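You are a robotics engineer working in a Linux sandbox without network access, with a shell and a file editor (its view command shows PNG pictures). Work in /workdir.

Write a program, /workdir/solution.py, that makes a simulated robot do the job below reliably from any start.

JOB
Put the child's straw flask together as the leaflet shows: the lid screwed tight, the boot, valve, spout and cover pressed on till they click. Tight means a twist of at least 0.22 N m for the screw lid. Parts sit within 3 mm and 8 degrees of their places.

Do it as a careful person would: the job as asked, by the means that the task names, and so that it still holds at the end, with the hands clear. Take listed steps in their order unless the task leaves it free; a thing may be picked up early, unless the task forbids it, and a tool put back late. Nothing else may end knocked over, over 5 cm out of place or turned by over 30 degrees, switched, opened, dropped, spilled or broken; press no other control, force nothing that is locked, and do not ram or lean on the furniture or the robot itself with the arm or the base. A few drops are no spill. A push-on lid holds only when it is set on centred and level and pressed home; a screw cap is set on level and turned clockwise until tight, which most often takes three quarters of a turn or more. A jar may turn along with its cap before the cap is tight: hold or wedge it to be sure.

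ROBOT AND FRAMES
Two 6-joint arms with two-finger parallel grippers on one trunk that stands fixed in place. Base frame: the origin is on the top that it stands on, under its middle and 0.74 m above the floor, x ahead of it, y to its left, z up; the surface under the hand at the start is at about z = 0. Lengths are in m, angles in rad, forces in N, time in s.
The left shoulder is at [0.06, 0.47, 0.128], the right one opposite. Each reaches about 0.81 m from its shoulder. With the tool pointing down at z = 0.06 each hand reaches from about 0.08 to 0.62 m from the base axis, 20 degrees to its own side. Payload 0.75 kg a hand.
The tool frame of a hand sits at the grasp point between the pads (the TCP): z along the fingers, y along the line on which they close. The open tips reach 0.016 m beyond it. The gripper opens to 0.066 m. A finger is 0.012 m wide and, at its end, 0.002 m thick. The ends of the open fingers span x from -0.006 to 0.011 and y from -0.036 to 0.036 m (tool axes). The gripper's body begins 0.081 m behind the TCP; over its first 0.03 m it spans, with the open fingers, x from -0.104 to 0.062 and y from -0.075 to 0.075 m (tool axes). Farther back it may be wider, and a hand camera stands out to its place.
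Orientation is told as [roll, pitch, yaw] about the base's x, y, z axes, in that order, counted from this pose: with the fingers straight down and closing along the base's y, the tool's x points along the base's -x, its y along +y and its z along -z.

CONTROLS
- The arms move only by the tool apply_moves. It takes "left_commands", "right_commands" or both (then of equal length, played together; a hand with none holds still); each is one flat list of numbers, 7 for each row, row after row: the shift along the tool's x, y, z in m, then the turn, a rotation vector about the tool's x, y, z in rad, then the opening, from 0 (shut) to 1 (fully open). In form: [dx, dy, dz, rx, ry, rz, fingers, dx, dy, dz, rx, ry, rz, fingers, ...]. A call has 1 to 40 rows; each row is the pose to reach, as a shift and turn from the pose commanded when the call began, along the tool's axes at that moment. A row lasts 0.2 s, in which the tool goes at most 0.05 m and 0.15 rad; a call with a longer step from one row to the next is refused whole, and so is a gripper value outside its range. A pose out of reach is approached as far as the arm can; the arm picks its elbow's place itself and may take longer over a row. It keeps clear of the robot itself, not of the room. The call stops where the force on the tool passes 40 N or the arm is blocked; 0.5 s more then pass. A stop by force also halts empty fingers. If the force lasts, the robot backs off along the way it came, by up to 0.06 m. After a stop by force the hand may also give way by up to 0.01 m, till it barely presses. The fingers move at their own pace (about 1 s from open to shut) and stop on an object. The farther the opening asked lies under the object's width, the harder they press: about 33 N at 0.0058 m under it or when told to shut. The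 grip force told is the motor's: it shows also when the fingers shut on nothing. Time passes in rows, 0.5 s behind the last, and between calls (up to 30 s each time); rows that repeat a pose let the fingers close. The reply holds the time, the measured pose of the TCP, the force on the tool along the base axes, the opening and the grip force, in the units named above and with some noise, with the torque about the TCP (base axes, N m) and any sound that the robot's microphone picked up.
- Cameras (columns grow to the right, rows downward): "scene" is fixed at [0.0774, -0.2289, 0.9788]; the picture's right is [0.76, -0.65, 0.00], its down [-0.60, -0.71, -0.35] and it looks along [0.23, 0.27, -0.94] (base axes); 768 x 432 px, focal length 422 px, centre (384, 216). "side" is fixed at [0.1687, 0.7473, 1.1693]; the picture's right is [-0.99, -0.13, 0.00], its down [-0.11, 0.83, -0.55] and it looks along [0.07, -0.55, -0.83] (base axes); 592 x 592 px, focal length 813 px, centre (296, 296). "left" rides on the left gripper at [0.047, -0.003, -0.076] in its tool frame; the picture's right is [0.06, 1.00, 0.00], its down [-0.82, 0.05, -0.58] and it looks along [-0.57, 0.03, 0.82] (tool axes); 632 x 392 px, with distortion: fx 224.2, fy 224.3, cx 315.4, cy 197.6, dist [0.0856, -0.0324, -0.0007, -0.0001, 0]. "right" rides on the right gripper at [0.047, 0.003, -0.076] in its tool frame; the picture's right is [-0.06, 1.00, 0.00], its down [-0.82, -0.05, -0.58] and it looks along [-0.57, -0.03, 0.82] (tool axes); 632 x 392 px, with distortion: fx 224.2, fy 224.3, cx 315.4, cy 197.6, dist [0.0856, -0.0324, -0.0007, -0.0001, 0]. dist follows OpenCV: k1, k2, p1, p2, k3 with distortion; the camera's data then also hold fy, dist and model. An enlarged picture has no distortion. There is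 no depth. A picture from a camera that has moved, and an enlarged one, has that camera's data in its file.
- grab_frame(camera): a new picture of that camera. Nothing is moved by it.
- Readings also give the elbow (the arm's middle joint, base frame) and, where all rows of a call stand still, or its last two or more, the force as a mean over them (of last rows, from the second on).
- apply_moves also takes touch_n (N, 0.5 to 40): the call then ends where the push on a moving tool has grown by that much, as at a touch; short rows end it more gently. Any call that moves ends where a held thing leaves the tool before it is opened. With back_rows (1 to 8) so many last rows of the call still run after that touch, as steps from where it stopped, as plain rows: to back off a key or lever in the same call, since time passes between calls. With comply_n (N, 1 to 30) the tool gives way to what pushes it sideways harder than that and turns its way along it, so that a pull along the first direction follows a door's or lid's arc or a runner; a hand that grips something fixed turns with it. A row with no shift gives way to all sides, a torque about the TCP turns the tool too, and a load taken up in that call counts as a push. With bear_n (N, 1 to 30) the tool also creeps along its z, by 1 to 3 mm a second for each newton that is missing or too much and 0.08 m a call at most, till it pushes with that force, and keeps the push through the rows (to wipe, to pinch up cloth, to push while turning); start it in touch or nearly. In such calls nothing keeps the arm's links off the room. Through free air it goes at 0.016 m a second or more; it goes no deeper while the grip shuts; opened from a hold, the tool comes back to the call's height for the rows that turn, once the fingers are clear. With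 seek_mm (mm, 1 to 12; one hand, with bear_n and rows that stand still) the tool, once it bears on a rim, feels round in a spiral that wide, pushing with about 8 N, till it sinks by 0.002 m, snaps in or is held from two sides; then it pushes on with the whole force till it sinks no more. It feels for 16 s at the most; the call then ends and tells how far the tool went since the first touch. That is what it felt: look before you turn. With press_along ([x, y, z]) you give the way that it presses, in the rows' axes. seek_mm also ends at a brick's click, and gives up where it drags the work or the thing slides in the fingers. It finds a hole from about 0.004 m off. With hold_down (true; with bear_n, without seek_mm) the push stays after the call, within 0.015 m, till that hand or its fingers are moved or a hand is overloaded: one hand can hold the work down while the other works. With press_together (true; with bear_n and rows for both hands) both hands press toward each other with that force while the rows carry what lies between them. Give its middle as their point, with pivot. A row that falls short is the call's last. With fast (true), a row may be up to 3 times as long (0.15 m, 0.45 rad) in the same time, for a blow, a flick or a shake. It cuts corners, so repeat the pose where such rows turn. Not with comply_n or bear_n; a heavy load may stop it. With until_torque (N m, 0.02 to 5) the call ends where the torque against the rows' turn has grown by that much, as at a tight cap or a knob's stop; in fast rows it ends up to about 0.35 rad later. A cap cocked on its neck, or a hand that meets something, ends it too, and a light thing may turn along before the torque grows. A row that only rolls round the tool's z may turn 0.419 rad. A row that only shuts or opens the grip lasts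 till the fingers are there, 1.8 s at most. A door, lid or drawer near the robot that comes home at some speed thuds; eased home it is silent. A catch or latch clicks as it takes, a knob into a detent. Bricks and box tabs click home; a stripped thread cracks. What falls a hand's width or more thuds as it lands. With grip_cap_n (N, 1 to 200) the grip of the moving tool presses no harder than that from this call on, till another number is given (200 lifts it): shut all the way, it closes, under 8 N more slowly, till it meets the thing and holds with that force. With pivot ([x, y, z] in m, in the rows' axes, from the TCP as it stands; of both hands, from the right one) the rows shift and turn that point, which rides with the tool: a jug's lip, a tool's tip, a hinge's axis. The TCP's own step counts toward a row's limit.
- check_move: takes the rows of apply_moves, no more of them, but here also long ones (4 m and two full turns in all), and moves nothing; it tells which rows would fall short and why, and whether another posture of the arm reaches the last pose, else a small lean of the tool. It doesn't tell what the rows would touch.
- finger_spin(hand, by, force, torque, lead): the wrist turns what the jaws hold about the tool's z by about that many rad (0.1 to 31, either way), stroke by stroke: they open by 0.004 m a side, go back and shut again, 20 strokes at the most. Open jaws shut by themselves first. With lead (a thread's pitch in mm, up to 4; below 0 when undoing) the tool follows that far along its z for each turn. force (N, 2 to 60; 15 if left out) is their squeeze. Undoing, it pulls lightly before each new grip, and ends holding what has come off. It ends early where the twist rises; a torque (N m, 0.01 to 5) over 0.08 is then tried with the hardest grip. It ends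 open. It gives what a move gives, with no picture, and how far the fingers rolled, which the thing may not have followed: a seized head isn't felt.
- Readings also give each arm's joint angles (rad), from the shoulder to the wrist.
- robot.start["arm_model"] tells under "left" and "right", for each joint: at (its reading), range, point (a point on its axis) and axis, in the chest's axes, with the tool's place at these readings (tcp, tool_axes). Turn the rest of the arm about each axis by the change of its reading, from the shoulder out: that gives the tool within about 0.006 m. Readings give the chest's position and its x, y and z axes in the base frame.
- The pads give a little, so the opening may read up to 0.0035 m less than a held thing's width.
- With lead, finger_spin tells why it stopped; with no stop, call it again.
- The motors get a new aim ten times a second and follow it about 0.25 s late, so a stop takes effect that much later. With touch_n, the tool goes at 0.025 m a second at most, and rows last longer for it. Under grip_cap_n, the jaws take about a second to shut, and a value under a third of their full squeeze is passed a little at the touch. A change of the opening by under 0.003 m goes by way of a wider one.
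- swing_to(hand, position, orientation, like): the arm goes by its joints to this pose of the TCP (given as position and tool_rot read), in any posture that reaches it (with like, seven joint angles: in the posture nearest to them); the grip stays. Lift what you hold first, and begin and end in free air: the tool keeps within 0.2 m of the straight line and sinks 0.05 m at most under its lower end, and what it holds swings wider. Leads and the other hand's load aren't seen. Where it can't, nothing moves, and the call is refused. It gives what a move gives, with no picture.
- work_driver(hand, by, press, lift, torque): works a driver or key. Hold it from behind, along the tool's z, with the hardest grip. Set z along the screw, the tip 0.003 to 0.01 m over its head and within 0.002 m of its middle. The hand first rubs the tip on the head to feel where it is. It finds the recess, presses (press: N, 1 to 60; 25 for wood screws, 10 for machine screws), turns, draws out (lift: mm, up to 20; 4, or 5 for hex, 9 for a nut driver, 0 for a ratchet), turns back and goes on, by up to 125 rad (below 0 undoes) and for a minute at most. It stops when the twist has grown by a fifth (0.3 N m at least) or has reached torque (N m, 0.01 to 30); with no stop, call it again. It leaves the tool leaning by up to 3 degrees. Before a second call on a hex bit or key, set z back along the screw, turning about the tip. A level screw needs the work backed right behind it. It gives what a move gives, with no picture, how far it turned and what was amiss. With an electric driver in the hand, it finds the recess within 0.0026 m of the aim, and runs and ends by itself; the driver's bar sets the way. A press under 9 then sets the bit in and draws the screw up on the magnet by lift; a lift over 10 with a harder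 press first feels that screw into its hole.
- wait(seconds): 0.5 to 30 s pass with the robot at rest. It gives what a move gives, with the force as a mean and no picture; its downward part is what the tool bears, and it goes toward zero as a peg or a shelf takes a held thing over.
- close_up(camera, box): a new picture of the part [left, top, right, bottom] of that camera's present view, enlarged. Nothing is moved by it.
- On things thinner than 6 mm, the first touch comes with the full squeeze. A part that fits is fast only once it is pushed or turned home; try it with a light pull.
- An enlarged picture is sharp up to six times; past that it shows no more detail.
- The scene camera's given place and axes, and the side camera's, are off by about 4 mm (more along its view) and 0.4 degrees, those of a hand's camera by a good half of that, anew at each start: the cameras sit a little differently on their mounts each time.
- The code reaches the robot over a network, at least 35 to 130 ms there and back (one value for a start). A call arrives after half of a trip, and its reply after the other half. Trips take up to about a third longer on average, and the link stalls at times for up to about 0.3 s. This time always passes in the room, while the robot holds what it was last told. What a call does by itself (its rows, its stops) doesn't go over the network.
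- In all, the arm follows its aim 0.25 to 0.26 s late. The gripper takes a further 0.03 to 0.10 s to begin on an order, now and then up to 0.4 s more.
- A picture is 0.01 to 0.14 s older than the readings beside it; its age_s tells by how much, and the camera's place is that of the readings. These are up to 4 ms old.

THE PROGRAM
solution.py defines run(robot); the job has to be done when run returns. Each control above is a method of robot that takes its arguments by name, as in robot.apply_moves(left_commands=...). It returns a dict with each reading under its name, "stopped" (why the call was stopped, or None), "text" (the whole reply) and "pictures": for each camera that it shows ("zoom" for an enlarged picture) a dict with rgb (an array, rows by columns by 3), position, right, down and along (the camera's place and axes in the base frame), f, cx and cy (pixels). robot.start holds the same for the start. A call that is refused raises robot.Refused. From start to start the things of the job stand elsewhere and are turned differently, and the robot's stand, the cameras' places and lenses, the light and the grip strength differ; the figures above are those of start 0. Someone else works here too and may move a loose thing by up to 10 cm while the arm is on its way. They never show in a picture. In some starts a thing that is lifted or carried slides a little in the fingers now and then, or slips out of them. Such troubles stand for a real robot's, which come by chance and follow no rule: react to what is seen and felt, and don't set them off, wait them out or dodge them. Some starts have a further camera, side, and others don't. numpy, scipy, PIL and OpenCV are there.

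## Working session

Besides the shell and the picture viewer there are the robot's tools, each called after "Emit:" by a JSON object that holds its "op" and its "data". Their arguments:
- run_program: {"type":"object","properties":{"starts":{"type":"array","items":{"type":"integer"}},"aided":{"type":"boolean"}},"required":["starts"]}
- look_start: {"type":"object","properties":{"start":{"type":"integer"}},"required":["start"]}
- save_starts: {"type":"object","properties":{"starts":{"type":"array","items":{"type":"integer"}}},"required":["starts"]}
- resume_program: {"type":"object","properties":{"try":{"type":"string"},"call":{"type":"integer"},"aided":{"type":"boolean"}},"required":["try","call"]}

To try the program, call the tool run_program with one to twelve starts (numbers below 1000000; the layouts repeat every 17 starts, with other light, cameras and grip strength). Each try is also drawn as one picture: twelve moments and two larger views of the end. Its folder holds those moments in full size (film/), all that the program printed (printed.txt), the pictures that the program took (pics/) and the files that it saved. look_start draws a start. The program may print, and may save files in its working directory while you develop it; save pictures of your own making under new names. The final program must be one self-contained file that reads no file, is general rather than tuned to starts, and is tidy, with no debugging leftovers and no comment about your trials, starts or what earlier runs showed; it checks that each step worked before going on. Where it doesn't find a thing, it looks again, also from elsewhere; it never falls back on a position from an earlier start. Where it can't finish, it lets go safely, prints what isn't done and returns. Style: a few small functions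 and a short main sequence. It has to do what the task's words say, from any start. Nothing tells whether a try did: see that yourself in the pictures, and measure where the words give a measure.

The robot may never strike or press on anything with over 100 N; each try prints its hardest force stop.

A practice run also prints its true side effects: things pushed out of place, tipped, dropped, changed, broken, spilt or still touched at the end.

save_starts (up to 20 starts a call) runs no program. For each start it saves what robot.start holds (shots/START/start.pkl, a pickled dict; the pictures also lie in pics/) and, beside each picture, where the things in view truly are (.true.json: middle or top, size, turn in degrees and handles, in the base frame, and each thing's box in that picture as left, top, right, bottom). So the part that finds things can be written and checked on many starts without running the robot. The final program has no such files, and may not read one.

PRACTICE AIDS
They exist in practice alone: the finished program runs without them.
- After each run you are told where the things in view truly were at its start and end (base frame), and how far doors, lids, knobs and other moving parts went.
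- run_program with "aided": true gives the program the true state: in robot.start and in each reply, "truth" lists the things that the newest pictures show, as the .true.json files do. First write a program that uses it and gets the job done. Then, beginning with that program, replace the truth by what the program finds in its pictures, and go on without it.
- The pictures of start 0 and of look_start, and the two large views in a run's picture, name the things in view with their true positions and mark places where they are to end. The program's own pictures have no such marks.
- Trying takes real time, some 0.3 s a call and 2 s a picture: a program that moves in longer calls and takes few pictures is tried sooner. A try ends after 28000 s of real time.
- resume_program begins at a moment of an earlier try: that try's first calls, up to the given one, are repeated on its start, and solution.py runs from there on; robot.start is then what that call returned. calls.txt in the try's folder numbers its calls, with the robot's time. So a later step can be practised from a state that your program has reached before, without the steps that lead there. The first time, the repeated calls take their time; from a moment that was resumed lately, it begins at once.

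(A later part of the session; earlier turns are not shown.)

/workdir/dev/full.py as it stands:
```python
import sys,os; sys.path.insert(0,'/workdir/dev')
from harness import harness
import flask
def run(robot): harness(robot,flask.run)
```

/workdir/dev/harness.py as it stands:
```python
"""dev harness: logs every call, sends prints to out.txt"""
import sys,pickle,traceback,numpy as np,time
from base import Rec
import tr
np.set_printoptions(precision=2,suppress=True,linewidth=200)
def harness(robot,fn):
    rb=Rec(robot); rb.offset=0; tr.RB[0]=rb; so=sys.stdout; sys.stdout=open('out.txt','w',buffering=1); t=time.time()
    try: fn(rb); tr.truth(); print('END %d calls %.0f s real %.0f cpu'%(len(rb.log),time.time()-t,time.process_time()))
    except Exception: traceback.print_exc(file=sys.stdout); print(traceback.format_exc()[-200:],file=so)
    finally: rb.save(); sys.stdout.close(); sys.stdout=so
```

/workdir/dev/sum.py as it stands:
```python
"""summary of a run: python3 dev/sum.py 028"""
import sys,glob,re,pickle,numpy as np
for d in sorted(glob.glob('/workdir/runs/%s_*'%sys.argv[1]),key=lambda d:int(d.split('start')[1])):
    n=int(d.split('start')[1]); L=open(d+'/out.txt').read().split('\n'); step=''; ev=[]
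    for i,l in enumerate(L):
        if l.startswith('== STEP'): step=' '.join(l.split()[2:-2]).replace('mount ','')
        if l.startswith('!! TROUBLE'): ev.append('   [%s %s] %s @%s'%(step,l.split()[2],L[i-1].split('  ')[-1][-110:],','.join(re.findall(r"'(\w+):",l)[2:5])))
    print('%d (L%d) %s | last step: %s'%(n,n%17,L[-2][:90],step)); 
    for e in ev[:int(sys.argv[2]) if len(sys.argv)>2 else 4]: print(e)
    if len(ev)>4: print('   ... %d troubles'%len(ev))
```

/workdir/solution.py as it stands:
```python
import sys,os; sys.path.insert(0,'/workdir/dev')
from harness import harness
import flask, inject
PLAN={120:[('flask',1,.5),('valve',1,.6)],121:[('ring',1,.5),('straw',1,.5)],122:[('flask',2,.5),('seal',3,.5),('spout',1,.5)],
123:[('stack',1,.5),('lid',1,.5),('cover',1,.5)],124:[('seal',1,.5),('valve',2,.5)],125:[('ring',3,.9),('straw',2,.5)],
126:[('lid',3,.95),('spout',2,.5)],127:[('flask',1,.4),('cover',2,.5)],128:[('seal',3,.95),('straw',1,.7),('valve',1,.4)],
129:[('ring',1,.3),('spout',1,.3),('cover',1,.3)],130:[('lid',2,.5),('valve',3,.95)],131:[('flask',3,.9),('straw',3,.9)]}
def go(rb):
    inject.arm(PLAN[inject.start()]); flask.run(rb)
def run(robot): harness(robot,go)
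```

Emit:
{"op": "run_program", "data": {"starts": [120,121,122,123,124,125,126,127,128,129,130,131], "aided": true}}

```text
start 120: the program ran to its end; ended at 963 s after 532 calls; force stops 1, the hardest at 40 N; side effects: none; picture: runs/031_start120/film.png
truly, at the start (base frame, m): rubber flask boot middle [0.207, 0.075, 0.011], turned 77.0 degrees; carrying ring middle [0.101, 0.248, 0.005], turned 55.0 degrees; mouth seal middle [0.368, 0.237, 0.006], turned -77.0 degrees; drinking straw middle [0.347, -0.321, 0.07], turned 75.0 degrees; small steel flask middle [0.239, 0.392, 0.058], turned -58.0 degrees; screw lid middle [0.272, -0.083, 0.019], turned -91.0 degrees; air valve middle [0.43, -0.363, 0.006], turned -74.0 degrees; drinking spout middle [0.339, -0.027, 0.017], turned -1.0 degrees; spout cover middle [0.197, -0.279, 0.023], turned 47.0 degrees; straw holder middle [0.347, -0.321, 0.018], turned -99.0 degrees; straw flask leaflet middle [0.536, 0.058, 0.133], turned -91.0 degrees; round vase middle [0.61, -0.38, 0.095], turned -70.0 degrees
truly, at the end (base frame, m): rubber flask boot middle [0.171, -0.164, 0.011], turned -75.0 degrees; carrying ring middle [0.157, -0.155, 0.099], turned 144.0 degrees; mouth seal middle [0.17, -0.164, 0.118], turned -40.0 degrees; drinking straw middle [0.171, -0.164, 0.086], turned 121.0 degrees; small steel flask middle [0.171, -0.164, 0.062], turned -157.0 degrees; screw lid middle [0.171, -0.164, 0.125], turned -118.0 degrees; air valve middle [0.163, -0.18, 0.143], turned -55.0 degrees; drinking spout middle [0.171, -0.164, 0.154], turned 11.0 degrees; spout cover middle [0.171, -0.164, 0.153], turned 63.0 degrees; straw holder middle [0.347, -0.32, 0.018], turned -99.0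 degrees; photo frame middle [0.633, 0.461, 0.104], turned -78.0 degrees; round vase middle [0.61, -0.38, 0.095], turned -70.0 degrees

start 121: the program ran to its end; ended at 397 s after 293 calls; force stops 0; side effects: none; picture: runs/031_start121/film.png
truly, at the start (base frame, m): rubber flask boot middle [0.209, 0.081, 0.011], turned 7.0 degrees; carrying ring middle [0.229, 0.339, 0.005], turned -152.0 degrees; mouth seal middle [0.126, 0.164, 0.006], turned -39.0 degrees; drinking straw middle [0.248, -0.361, 0.07], turned 52.0 degrees; small steel flask middle [0.097, 0.286, 0.058], turned -39.0 degrees; screw lid middle [0.239, -0.256, 0.019], turned -59.0 degrees; air valve middle [0.193, -0.034, 0.006], turned 175.0 degrees; drinking spout middle [0.228, -0.013, 0.017], turned 175.0 degrees; spout cover middle [0.081, -0.275, 0.023], turned 15.0 degrees; straw flask leaflet middle [0.432, 0.091, 0.133], turned -95.0 degrees; photo frame middle [0.533, 0.461, 0.104], turned -78.0 degrees; straw holder middle [0.248, -0.361, 0.018], turned -122.0 degrees; round vase middle [0.51, -0.38, 0.095], turned -70.0 degrees
truly, at the end (base frame, m): rubber flask boot middle [0.2, -0.197, 0.011], turned -16.0 degrees; carrying ring middle [0.229, 0.339, 0.005], turned -152.0 degrees; mouth seal middle [0.126, 0.164, 0.006], turned -39.0 degrees; drinking straw middle [0.248, -0.361, 0.07], turned 52.0 degrees; small steel flask middle [0.097, 0.286, 0.058], turned -39.0 degrees; screw lid middle [0.056, -0.14, 0.019], turned -48.0 degrees; air valve middle [0.193, -0.034, 0.006], turned 175.0 degrees; drinking spout middle [0.228, -0.013, 0.017], turned 175.0 degrees; spout cover middle [0.081, -0.275, 0.023], turned 15.0 degrees; straw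 holder middle [0.248, -0.361, 0.018], turned -122.0 degrees; photo frame middle [0.533, 0.461, 0.104], turned -78.0 degrees; round vase middle [0.51, -0.38, 0.095], turned -70.0 degrees

start 122: the program ran to its end; ended at 922 s after 527 calls; force stops 0; side effects: none; picture: runs/031_start122/film.png
truly, at the start (base frame, m): rubber flask boot middle [0.267, -0.178, 0.011], turned 148.0 degrees; carrying ring middle [0.329, 0.215, 0.005], turned -4.0 degrees; mouth seal middle [0.419, 0.188, 0.006], turned 116.0 degrees; drinking straw middle [0.386, -0.318, 0.07], turned 65.0 degrees; small steel flask middle [0.298, -0.007, 0.058], turned -156.0 degrees; screw lid middle [0.148, 0.002, 0.019], turned -157.0 degrees; air valve middle [0.212, 0.044, 0.006], turned 156.0 degrees; drinking spout middle [0.308, -0.301, 0.017], turned 49.0 degrees; spout cover middle [0.33, -0.455, 0.023], turned 12.0 degrees; straw holder middle [0.386, -0.318, 0.018], turned -109.0 degrees; straw flask leaflet middle [0.586, -0.042, 0.133], turned -87.0 degrees; round vase middle [0.61, -0.43, 0.095], turned -70.0 degrees
truly, at the end (base frame, m): rubber flask boot middle [0.23, -0.158, 0.011], turned 151.0 degrees; carrying ring middle [0.218, -0.169, 0.099], turned -138.0 degrees; mouth seal middle [0.249, -0.107, 0.006], turned 140.0 degrees; drinking straw middle [0.231, -0.158, 0.084], turned 128.0 degrees; small steel flask middle [0.23, -0.158, 0.062], turned -18.0 degrees; screw lid middle [0.23, -0.158, 0.123], turned 1.0 degrees; air valve middle [0.248, -0.158, 0.141], turned 97.0 degrees; drinking spout middle [0.23, -0.158, 0.152], turned 120.0 degrees; spout cover middle [0.23, -0.158, 0.151], turned -37.0 degrees; straw holder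 middle [0.386, -0.318, 0.018], turned -109.0 degrees; round vase middle [0.61, -0.43, 0.095], turned -70.0 degrees; photo frame middle [0.633, 0.411, 0.104], turned -78.0 degrees

start 123: the program ran to its end; ended at 704 s after 424 calls; force stops 2, the hardest at 40 N; side effects: none; picture: runs/031_start123/film.png
truly, at the start (base frame, m): rubber flask boot middle [0.225, -0.16, 0.011], turned 138.0 degrees; carrying ring middle [0.235, 0.308, 0.005], turned 41.0 degrees; mouth seal middle [0.248, -0.069, 0.006], turned -156.0 degrees; drinking straw middle [0.232, -0.423, 0.07], turned 115.0 degrees; small steel flask middle [0.234, 0.081, 0.058], turned -167.0 degrees; screw lid middle [0.035, -0.2, 0.019], turned -136.0 degrees; air valve middle [0.316, -0.165, 0.006], turned -135.0 degrees; drinking spout middle [0.303, 0.041, 0.017], turned -102.0 degrees; spout cover middle [0.262, -0.271, 0.023], turned -25.0 degrees; photo frame middle [0.583, 0.361, 0.104], turned -78.0 degrees; straw holder middle [0.232, -0.426, 0.018], turned -59.0 degrees; round vase middle [0.56, -0.48, 0.095], turned -70.0 degrees; straw flask leaflet middle [0.5, -0.041, 0.133], turned -85.0 degrees; salt mill middle [0.57, 0.8, 0.09], turned -90.0 degrees
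truly, at the end (base frame, m): rubber flask boot middle [0.173, -0.166, 0.011], turned 123.0 degrees; carrying ring middle [0.16, -0.177, 0.099], turned -140.0 degrees; mouth seal middle [0.173, -0.166, 0.118], turned -174.0 degrees; drinking straw middle [0.173, -0.166, 0.086], turned 174.0 degrees; small steel flask middle [0.173, -0.166, 0.062], turned 175.0 degrees; screw lid middle [0.173, -0.166, 0.125], turned 62.0 degrees; air valve middle [0.181, -0.151, 0.143], turned 144.0 degrees; drinking spout middle [0.173, -0.166, 0.154], turned 155.0 degrees; spout cover middle [0.173, -0.166, 0.153], turned -91.0 degrees; straw holder middle [0.232, -0.426, 0.018], turned -59.0 degrees; round vase middle [0.571, -0.481, 0.095], turned -72.0 degrees; photo frame middle [0.583, 0.361, 0.104], turned -78.0 degrees

start 124: the program ran to its end; ended at 681 s after 388 calls; force stops 0; side effects: none; picture: runs/031_start124/film.png
truly, at the start (base frame, m): rubber flask boot middle [0.074, -0.323, 0.011], turned 82.0 degrees; carrying ring middle [0.091, 0.181, 0.005], turned -78.0 degrees; mouth seal middle [0.224, 0.136, 0.006], turned -130.0 degrees; drinking straw middle [0.284, -0.371, 0.07], turned 60.0 degrees; small steel flask middle [0.176, -0.219, 0.058], turned -20.0 degrees; screw lid middle [0.207, -0.087, 0.019], turned -15.0 degrees; air valve middle [0.312, -0.064, 0.006], turned 51.0 degrees; drinking spout middle [0.235, -0.284, 0.017], turned -112.0 degrees; spout cover middle [0.183, 0.009, 0.023], turned -170.0 degrees; photo frame middle [0.533, 0.361, 0.104], turned -78.0 degrees; straw holder middle [0.284, -0.371, 0.018], turned -114.0 degrees; round vase middle [0.51, -0.48, 0.095], turned -70.0 degrees; straw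 flask leaflet middle [0.469, -0.058, 0.133], turned -88.0 degrees; salt mill middle [0.52, 0.8, 0.09], turned -90.0 degrees
truly, at the end (base frame, m): rubber flask boot middle [0.251, -0.191, 0.011], turned -13.0 degrees; carrying ring middle [0.263, -0.204, 0.099], turned -47.0 degrees; mouth seal middle [0.251, -0.192, 0.118], turned 152.0 degrees; drinking straw middle [0.251, -0.191, 0.086], turned 127.0 degrees; small steel flask middle [0.251, -0.191, 0.062], turned -47.0 degrees; screw lid middle [0.251, -0.191, 0.125], turned -94.0 degrees; air valve middle [0.25, -0.209, 0.143], turned 137.0 degrees; drinking spout middle [0.251, -0.191, 0.154], turned -64.0 degrees; spout cover middle [0.251, -0.191, 0.153], turned 171.0 degrees; straw holder middle [0.283, -0.372, 0.018], turned -114.0 degrees; round vase middle [0.51, -0.48, 0.095], turned -70.0 degrees; photo frame middle [0.533, 0.361, 0.104], turned -78.0 degrees

start 125: the program ran to its end; ended at 738 s after 426 calls; force stops 0; side effects: none; picture: runs/031_start125/film.png
truly, at the start (base frame, m): rubber flask boot middle [0.301, 0.042, 0.011], turned 180.0 degrees; carrying ring middle [0.123, 0.023, 0.005], turned -179.0 degrees; mouth seal middle [0.137, 0.133, 0.006], turned -104.0 degrees; drinking straw middle [0.209, -0.406, 0.07], turned 120.0 degrees; small steel flask middle [0.227, 0.31, 0.058], turned -17.0 degrees; screw lid middle [0.26, -0.307, 0.019], turned -176.0 degrees; air valve middle [0.307, -0.392, 0.006], turned -113.0 degrees; drinking spout middle [0.291, -0.119, 0.017], turned 151.0 degrees; spout cover middle [0.257, -0.215, 0.023], turned -13.0 degrees; round vase middle [0.56, -0.43, 0.095], turned -70.0 degrees; straw flask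 leaflet middle [0.514, 0.001, 0.133], turned -89.0 degrees; photo frame middle [0.583, 0.411, 0.104], turned -78.0 degrees; straw holder middle [0.209, -0.406, 0.018], turned -54.0 degrees
truly, at the end (base frame, m): rubber flask boot middle [0.174, -0.131, 0.011], turned 25.0 degrees; carrying ring middle [0.16, -0.139, 0.099], turned -148.0 degrees; mouth seal middle [0.174, -0.13, 0.118], turned -139.0 degrees; drinking straw middle [0.174, -0.13, 0.086], turned 87.0 degrees; small steel flask middle [0.174, -0.131, 0.062], turned 46.0 degrees; screw lid middle [0.174, -0.131, 0.125], turned -171.0 degrees; air valve middle [0.157, -0.133, 0.144], turned 127.0 degrees; drinking spout middle [0.174, -0.131, 0.154], turned 114.0 degrees; spout cover middle [0.174, -0.131, 0.153], turned 58.0 degrees; straw holder middle [0.209, -0.405, 0.018], turned -54.0 degrees; photo frame middle [0.583, 0.411, 0.104], turned -78.0 degrees; round vase middle [0.56, -0.43, 0.095], turned -70.0 degrees

start 126: the program ran to its end; ended at 822 s after 408 calls; force stops 0; side effects: none; picture: runs/031_start126/film.png
truly, at the start (base frame, m): rubber flask boot middle [0.416, -0.168, 0.011], turned 33.0 degrees; carrying ring middle [0.256, 0.295, 0.005], turned -106.0 degrees; mouth seal middle [0.373, 0.141, 0.006], turned 86.0 degrees; drinking straw middle [0.37, -0.302, 0.07], turned 67.0 degrees; small steel flask middle [0.218, 0.096, 0.058], turned -160.0 degrees; screw lid middle [0.271, -0.166, 0.019], turned -74.0 degrees; air valve middle [0.346, -0.075, 0.006], turned -7.0 degrees; drinking spout middle [0.317, 0.007, 0.017], turned 98.0 degrees; spout cover middle [0.175, -0.226, 0.023], turned -57.0 degrees; straw holder middle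 [0.37, -0.302, 0.018], turned -107.0 degrees; round vase middle [0.61, -0.43, 0.095], turned -70.0 degrees; straw flask leaflet middle [0.589, -0.083, 0.133], turned -90.0 degrees
truly, at the end (base frame, m): rubber flask boot middle [0.176, -0.08, 0.011], turned -56.0 degrees; carrying ring middle [0.161, -0.074, 0.099], turned 158.0 degrees; mouth seal middle [0.176, -0.08, 0.118], turned -36.0 degrees; drinking straw middle [0.176, -0.079, 0.086], turned 115.0 degrees; small steel flask middle [0.176, -0.08, 0.062], turned 177.0 degrees; screw lid middle [0.176, -0.08, 0.125], turned -95.0 degrees; air valve middle [0.175, -0.097, 0.144], turned 40.0 degrees; drinking spout middle [0.176, -0.08, 0.154], turned 87.0 degrees; spout cover middle [0.176, -0.08, 0.153], turned -63.0 degrees; straw holder middle [0.37, -0.302, 0.018], turned -107.0 degrees; round vase middle [0.61, -0.43, 0.095], turned -70.0 degrees; photo frame middle [0.633, 0.411, 0.104], turned -78.0 degrees

start 127: the program ran to its end; ended at 954 s after 512 calls; force stops 1, the hardest at 40 N; side effects: none; picture: runs/031_start127/film.png
truly, at the start (base frame, m): rubber flask boot middle [0.165, 0.109, 0.011], turned -78.0 degrees; carrying ring middle [0.218, 0.228, 0.005], turned -26.0 degrees; mouth seal middle [0.244, 0.054, 0.006], turned -102.0 degrees; drinking straw middle [0.259, -0.452, 0.07], turned 112.0 degrees; small steel flask middle [0.359, -0.132, 0.058], turned 47.0 degrees; screw lid middle [0.27, -0.179, 0.019], turned -82.0 degrees; air valve middle [0.295, 0.036, 0.006], turned 164.0 degrees; drinking spout middle [0.325, -0.279, 0.017], turned 61.0 degrees; spout cover middle [0.138, -0.187, 0.023], turned 106.0 degrees; straw flask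 leaflet middle [0.552, -0.003, 0.133], turned -89.0 degrees; photo frame middle [0.583, 0.361, 0.104], turned -78.0 degrees; straw holder middle [0.259, -0.452, 0.018], turned -62.0 degrees
truly, at the end (base frame, m): rubber flask boot middle [0.192, -0.071, 0.011], turned -51.0 degrees; carrying ring middle [0.199, -0.086, 0.099], turned -65.0 degrees; mouth seal middle [0.192, -0.071, 0.118], turned 162.0 degrees; drinking straw middle [0.192, -0.07, 0.086], turned -42.0 degrees; small steel flask middle [0.192, -0.07, 0.062], turned -65.0 degrees; screw lid middle [0.192, -0.07, 0.125], turned -137.0 degrees; air valve middle [0.179, -0.082, 0.143], turned 152.0 degrees; drinking spout middle [0.192, -0.07, 0.154], turned -10.0 degrees; spout cover middle [0.24, -0.313, 0.023], turned -156.0 degrees; straw holder middle [0.26, -0.452, 0.018], turned -62.0 degrees; round vase middle [0.56, -0.48, 0.095], turned -70.0 degrees; photo frame middle [0.583, 0.361, 0.104], turned -78.0 degrees

start 128: the program ran to its end; ended at 1044 s after 409 calls; force stops 0; side effects: none; picture: runs/031_start128/film.png
truly, at the start (base frame, m): rubber flask boot middle [0.338, -0.1, 0.011], turned 24.0 degrees; carrying ring middle [0.365, 0.166, 0.005], turned 122.0 degrees; mouth seal middle [0.178, 0.174, 0.006], turned -53.0 degrees; drinking straw middle [0.395, -0.401, 0.07], turned 95.0 degrees; small steel flask middle [0.24, 0.065, 0.058], turned -146.0 degrees; screw lid middle [0.246, -0.37, 0.019], turned 71.0 degrees; air valve middle [0.417, 0.051, 0.006], turned 57.0 degrees; drinking spout middle [0.308, -0.206, 0.017], turned 118.0 degrees; spout cover middle [0.182, -0.065, 0.023], turned 31.0 degrees; straw flask leaflet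 middle [0.596, -0.024, 0.133], turned -96.0 degrees; straw holder middle [0.395, -0.401, 0.018], turned -79.0 degrees
truly, at the end (base frame, m): rubber flask boot middle [0.154, -0.105, 0.031], turned 63.0 degrees; carrying ring middle [0.059, -0.067, 0.03], turned -121.0 degrees; mouth seal middle [0.531, -0.576, 0.006], turned -34.0 degrees; drinking straw middle [0.395, -0.401, 0.07], turned 95.0 degrees; small steel flask middle [0.11, -0.079, 0.028], turned -117.0 degrees; screw lid middle [0.246, -0.37, 0.019], turned 71.0 degrees; air valve middle [0.417, 0.051, 0.006], turned 57.0 degrees; drinking spout middle [0.308, -0.206, 0.017], turned 118.0 degrees; spout cover middle [0.079, -0.161, 0.023], turned 18.0 degrees; straw holder middle [0.395, -0.401, 0.018], turned -79.0 degrees; round vase middle [0.66, -0.43, 0.095], turned -70.0 degrees

start 129: the program ran to its end; ended at 708 s after 410 calls; force stops 0; side effects: none; picture: runs/031_start129/film.png
truly, at the start (base frame, m): rubber flask boot middle [0.326, -0.132, 0.011], turned -61.0 degrees; carrying ring middle [0.197, 0.241, 0.005], turned 84.0 degrees; mouth seal middle [0.417, 0.24, 0.006], turned -151.0 degrees; drinking straw middle [0.283, -0.339, 0.07], turned 121.0 degrees; small steel flask middle [0.371, 0.098, 0.058], turned -110.0 degrees; screw lid middle [0.273, 0.141, 0.019], turned 109.0 degrees; air valve middle [0.356, -0.018, 0.006], turned -136.0 degrees; drinking spout middle [0.204, 0.109, 0.017], turned -144.0 degrees; spout cover middle [0.144, -0.085, 0.023], turned -160.0 degrees; straw holder middle [0.284, -0.339, 0.018], turned -53.0 degrees; straw flask leaflet middle [0.592, 0.1, 0.133], turned -85.0 degrees; round vase middle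 [0.61, -0.38, 0.095], turned -70.0 degrees; photo frame middle [0.633, 0.461, 0.104], turned -78.0 degrees
truly, at the end (base frame, m): rubber flask boot middle [0.3, -0.164, 0.011], turned -84.0 degrees; carrying ring middle [0.301, -0.181, 0.099], turned -89.0 degrees; mouth seal middle [0.3, -0.164, 0.118], turned -91.0 degrees; drinking straw middle [0.3, -0.164, 0.086], turned 132.0 degrees; small steel flask middle [0.3, -0.164, 0.062], turned -134.0 degrees; screw lid middle [0.3, -0.164, 0.125], turned 67.0 degrees; air valve middle [0.307, -0.148, 0.143], turned -149.0 degrees; drinking spout middle [0.3, -0.164, 0.154], turned -174.0 degrees; spout cover middle [0.3, -0.164, 0.153], turned 173.0 degrees; straw holder middle [0.284, -0.339, 0.018], turned -53.0 degrees; photo frame middle [0.633, 0.461, 0.104], turned -78.0 degrees; round vase middle [0.61, -0.38, 0.095], turned -70.0 degrees

start 130: the program ran to its end; ended at 709 s after 398 calls; force stops 0; side effects: none; picture: runs/031_start130/film.png
truly, at the start (base frame, m): rubber flask boot middle [0.239, 0.099, 0.011], turned -175.0 degrees; carrying ring middle [0.247, -0.068, 0.005], turned -178.0 degrees; mouth seal middle [0.201, 0.327, 0.006], turned -52.0 degrees; drinking straw middle [0.275, -0.345, 0.07], turned 71.0 degrees; small steel flask middle [0.13, 0.008, 0.058], turned 17.0 degrees; screw lid middle [0.351, -0.177, 0.019], turned -164.0 degrees; air valve middle [0.434, -0.358, 0.006], turned 131.0 degrees; drinking spout middle [0.197, 0.003, 0.017], turned 123.0 degrees; spout cover middle [0.349, -0.019, 0.023], turned -29.0 degrees; straw flask leaflet middle [0.54, -0.063, 0.133], turned -86.0 degrees; photo frame middle [0.583, 0.411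, 0.104], turned -78.0 degrees; straw holder middle [0.275, -0.345, 0.018], turned -103.0 degrees; round vase middle [0.56, -0.43, 0.095], turned -70.0 degrees
truly, at the end (base frame, m): rubber flask boot middle [0.157, -0.203, 0.011], turned 161.0 degrees; carrying ring middle [0.142, -0.213, 0.099], turned -144.0 degrees; mouth seal middle [0.156, -0.204, 0.118], turned -41.0 degrees; drinking straw middle [0.156, -0.204, 0.086], turned 97.0 degrees; small steel flask middle [0.157, -0.204, 0.062], turned 14.0 degrees; screw lid middle [0.157, -0.204, 0.125], turned -170.0 degrees; air valve middle [0.14, -0.207, 0.143], turned -6.0 degrees; drinking spout middle [0.157, -0.204, 0.153], turned 76.0 degrees; spout cover middle [0.157, -0.204, 0.153], turned 72.0 degrees; straw holder middle [0.275, -0.345, 0.018], turned -103.0 degrees; round vase middle [0.56, -0.43, 0.095], turned -70.0 degrees; photo frame middle [0.583, 0.411, 0.104], turned -78.0 degrees

start 131: the program ran to its end; ended at 686 s after 437 calls; force stops 0; side effects: none; picture: runs/031_start131/film.png
truly, at the start (base frame, m): rubber flask boot middle [0.277, -0.233, 0.011], turned -127.0 degrees; carrying ring middle [0.331, 0.066, 0.005], turned 70.0 degrees; mouth seal middle [0.228, 0.122, 0.006], turned -119.0 degrees; drinking straw middle [0.391, -0.336, 0.07], turned 86.0 degrees; small steel flask middle [0.363, -0.071, 0.058], turned 117.0 degrees; screw lid middle [0.139, -0.341, 0.019], turned -71.0 degrees; air valve middle [0.293, -0.13, 0.006], turned -54.0 degrees; drinking spout middle [0.111, -0.016, 0.017], turned 60.0 degrees; spout cover middle [0.235, -0.008, 0.023], turned -151.0 degrees; straw holder middle [0.391, -0.336, 0.018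], turned -88.0 degrees; straw flask leaflet middle [0.559, -0.018, 0.133], turned -84.0 degrees; round vase middle [0.61, -0.43, 0.095], turned -70.0 degrees
truly, at the end (base frame, m): rubber flask boot middle [0.266, -0.236, 0.011], turned -162.0 degrees; carrying ring middle [0.256, -0.249, 0.099], turned -128.0 degrees; mouth seal middle [0.266, -0.235, 0.118], turned -176.0 degrees; drinking straw middle [0.267, -0.236, 0.086], turned -118.0 degrees; small steel flask middle [0.266, -0.236, 0.062], turned 61.0 degrees; screw lid middle [0.266, -0.236, 0.125], turned -139.0 degrees; air valve middle [0.253, -0.247, 0.143], turned -52.0 degrees; drinking spout middle [0.266, -0.236, 0.154], turned 64.0 degrees; spout cover middle [0.266, -0.236, 0.153], turned -176.0 degrees; straw holder middle [0.39, -0.337, 0.018], turned -88.0 degrees; round vase middle [0.61, -0.43, 0.095], turned -70.0 degrees; photo frame middle [0.633, 0.411, 0.104], turned -78.0 degrees
```

```bash
cd /workdir && cp dev/full.py solution.py && ls src dev tmp | head -100 && python3 dev/sum.py 031 | head -150
```

```text
dev:
__pycache__
base.py
build.py
bundle.py
bundle2.py
data.py
dbg.py
dry.py
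dry2.py
flask.py
full.py
harness.py
inject.py
prof.py
sum.py
tr.py
v2.py
vis.py
x1.py

src:
a_head.py
b_shapes.py
c_vision.py
d_arm.py
e_hand.py
f_room.py
g_find.py
h_plan.py
i_steps.py

tmp:
a.png
a.py
a1.py
b.png
bundle.pkl
bundle2.pkl
cal.pkl
cal.py
cal2.pkl
cal2.py
cal3.py
d1.py
d2.py
d3.py
d4.py
d5.py
e1.py
e2.py
ed.py
f1.pkl
f1.py
f2.py
f3.py
f4.py
f5.py
fing.py
fing2.py
fingers.pkl
id.py
id2.py
l1.py
l2.py
lay.py
layouts.pkl
m0.png
m1.png
m2.png
o1
o2
ov.py
s1.py
s2.py
src_028
src_029
st.py
t1.py
t10.py
t2.py
t3.py
t4.py
t5.py
t6.py
t7.py
t8.py
t9.py
views.pkl
120 (L1) END 533 calls 1684 s real 202 cpu | last step: finish
   [flask c53] the left arm was stopped: the held thing left the tool @fetch,make_way,move
   [ring c134] the ring is not where it was @fetch,make_way,move
   [valve c377] the right arm was stopped: the held thing left the tool @set_on,line_up,study
   [valve c428] the valve is not where it was @fetch,make_way,move
121 (L2) END 294 calls 798 s real 165 cpu | last step: finish
   [flask c67] the flask is not where it was @fetch,make_way,move
   [flask c101] the flask is not where it was @fetch,make_way,move
   [flask c135] the flask is not where it was @fetch,make_way,move
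   [flask c169] the flask is not where it was @fetch,make_way,move
   ... 8 troubles
122 (L3) END 528 calls 1631 s real 136 cpu | last step: finish
   [flask c46] the right arm was stopped: the held thing left the tool @set_on,line_up,study
   [seal c202] the right arm was stopped: the held thing left the tool @set_on,line_up,study
   [spout c410] the right arm was stopped: the held thing left the tool @set_on,line_up,study
123 (L4) END 425 calls 1153 s real 77 cpu | last step: finish
   [flask c32] the right arm was stopped: the held thing left the tool @fetch,clear_site,make_way
   [lid c179] the right arm was stopped: the held thing left the tool @set_on,line_up,study
   [cover c364] the right arm was stopped: the held thing left the tool @set_on,line_up,study
   [cover c377] settle x1 last [-23.9,15.2,-34.9] @fetch,pick,close_on
   ... 5 troubles
124 (L5) END 389 calls 1207 s real 72 cpu | last step: finish
   [seal c129] the right arm was stopped: the held thing left the tool @set_on,line_up,study
   [valve c291] the right arm was stopped: the held thing left the tool @set_on,line_up,study
125 (L6) END 427 calls 1225 s real 81 cpu | last step: finish
   [ring c98] the right arm was stopped: the held thing left the tool @set_on,line_up,hooked
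   [straw c283] the right arm was stopped: the held thing left the tool @set_on,line_up,study
   [straw c310] no hand gets at the straw @fetch,make_way
126 (L7) END 409 calls 1538 s real 232 cpu | last step: finish
   [seal c150] the seal is not where it was @fetch,pick,close_on
   [lid c191] the right arm was stopped: the held thing left the tool @set_on,line_up,hooked
   [spout c341] the right arm was stopped: the held thing left the tool @set_on,line_up,study
127 (L8) END 513 calls 1708 s real 195 cpu | last step: finish
   [flask c49] the right arm was stopped: the held thing left the tool @set_on,line_up,study
   [cover c374] the right arm was stopped: the held thing left the tool @set_on,line_up,study
   [cover c406] settle x5 last [0.7,-0.2,0.9] @set_on,lower,glide
   [cover c433] the cover is not where it was @fetch,pick,close_on
   ... 9 troubles
128 (L9) END 410 calls 1978 s real 732 cpu | last step: finish
   [seal c138] the right arm was stopped: the held thing left the tool @set_on,line_up,hooked
   [seal c192] the flask is not where it was @set_on,line_up,study
   [seal c196] pped: stopped in row 27 (right hand): the held thing left the tool; the commanded pose is now the measured one @survey,use,hooked
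   [seal c311] no hand gets at the stack @fetch,clear_site,make_way
   ... 8 troubles
129 (L10) END 411 calls 1254 s real 140 cpu | last step: finish
   [ring c74] the left arm was stopped: the held thing left the tool @fetch,make_way,move
   [spout c308] the right arm was stopped: the held thing left the tool @set_on,line_up,study
   [cover c376] the right arm was stopped: the held thing left the tool @set_on,line_up,study
130 (L11) END 399 calls 1199 s real 90 cpu | last step: finish
   [lid c158] the right arm was stopped: the held thing left the tool @set_on,line_up,study
   [valve c301] the right arm was stopped: the held thing left the tool @set_on,line_up,hooked
   [cover c370] the cover is not where it was @fetch,pick,close_on
131 (L12) END 438 calls 1373 s real 100 cpu | last step: finish
   [flask c56] the right arm was stopped: the held thing left the tool @set_on,line_up,hooked
   [straw c271] the right arm was stopped: the held thing left the tool @set_on,line_up,hooked
```

```bash
cd /workdir && wc -l src/*.py && cat dev/full.py dev/inject.py
```

```text
   74 src/a_head.py
  178 src/b_shapes.py
  243 src/c_vision.py
  202 src/d_arm.py
  158 src/e_hand.py
  155 src/f_room.py
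   88 src/g_find.py
  210 src/h_plan.py
  545 src/i_steps.py
 1853 total
import sys,os; sys.path.insert(0,'/workdir/dev')
from harness import harness
import flask
def run(robot): harness(robot,flask.run)
"""practice only: let a carried part go in mid-move, to exercise the recovery"""
import os,numpy as np,flask as F,tr
def arm(plan):
    """plan: list of (part, n-th travel with it in the hand, share of the way)"""
    plan=list(plan); count={}; flag=[]
    travel=F.travel
    def hooked(room,hand,p,R):
        if hand.held:
            n=hand.held.name; count[n]=count.get(n,0)+1
            for item in plan:
                if item[0]==n and item[1]==count[n]: flag.append((hand,item[2]))
        try: travel(room,hand,p,R)
        finally: flag.clear()
    F.travel=hooked
    rb=tr.RB[0]; plain=rb.apply_moves
    def apply_moves(**k):
        if not flag: return plain(**k)
        hand,share=flag.pop(); key=hand.side+'_commands'; rows=np.array(k[key]).reshape(-1,7); i=int(len(rows)*share)
        rows=np.vstack([rows,rows[-1:],rows[-1:],rows[-1:]])[:i+3][:40]; rows[i:,6]=min(1,(hand.held.facts.width+.012)/.066)
        r=plain(**{key:rows.ravel().tolist()}); print('## DROPPED',hand.held.name,tr.c(),r[hand.side+'_position'],r.get('heard'))
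        r=plain(**{key:[0.]*14}); r['stopped']='the held thing left the tool'
        return r
    rb.apply_moves=apply_moves
def start(): return int(os.getcwd().split('start')[-1])
```

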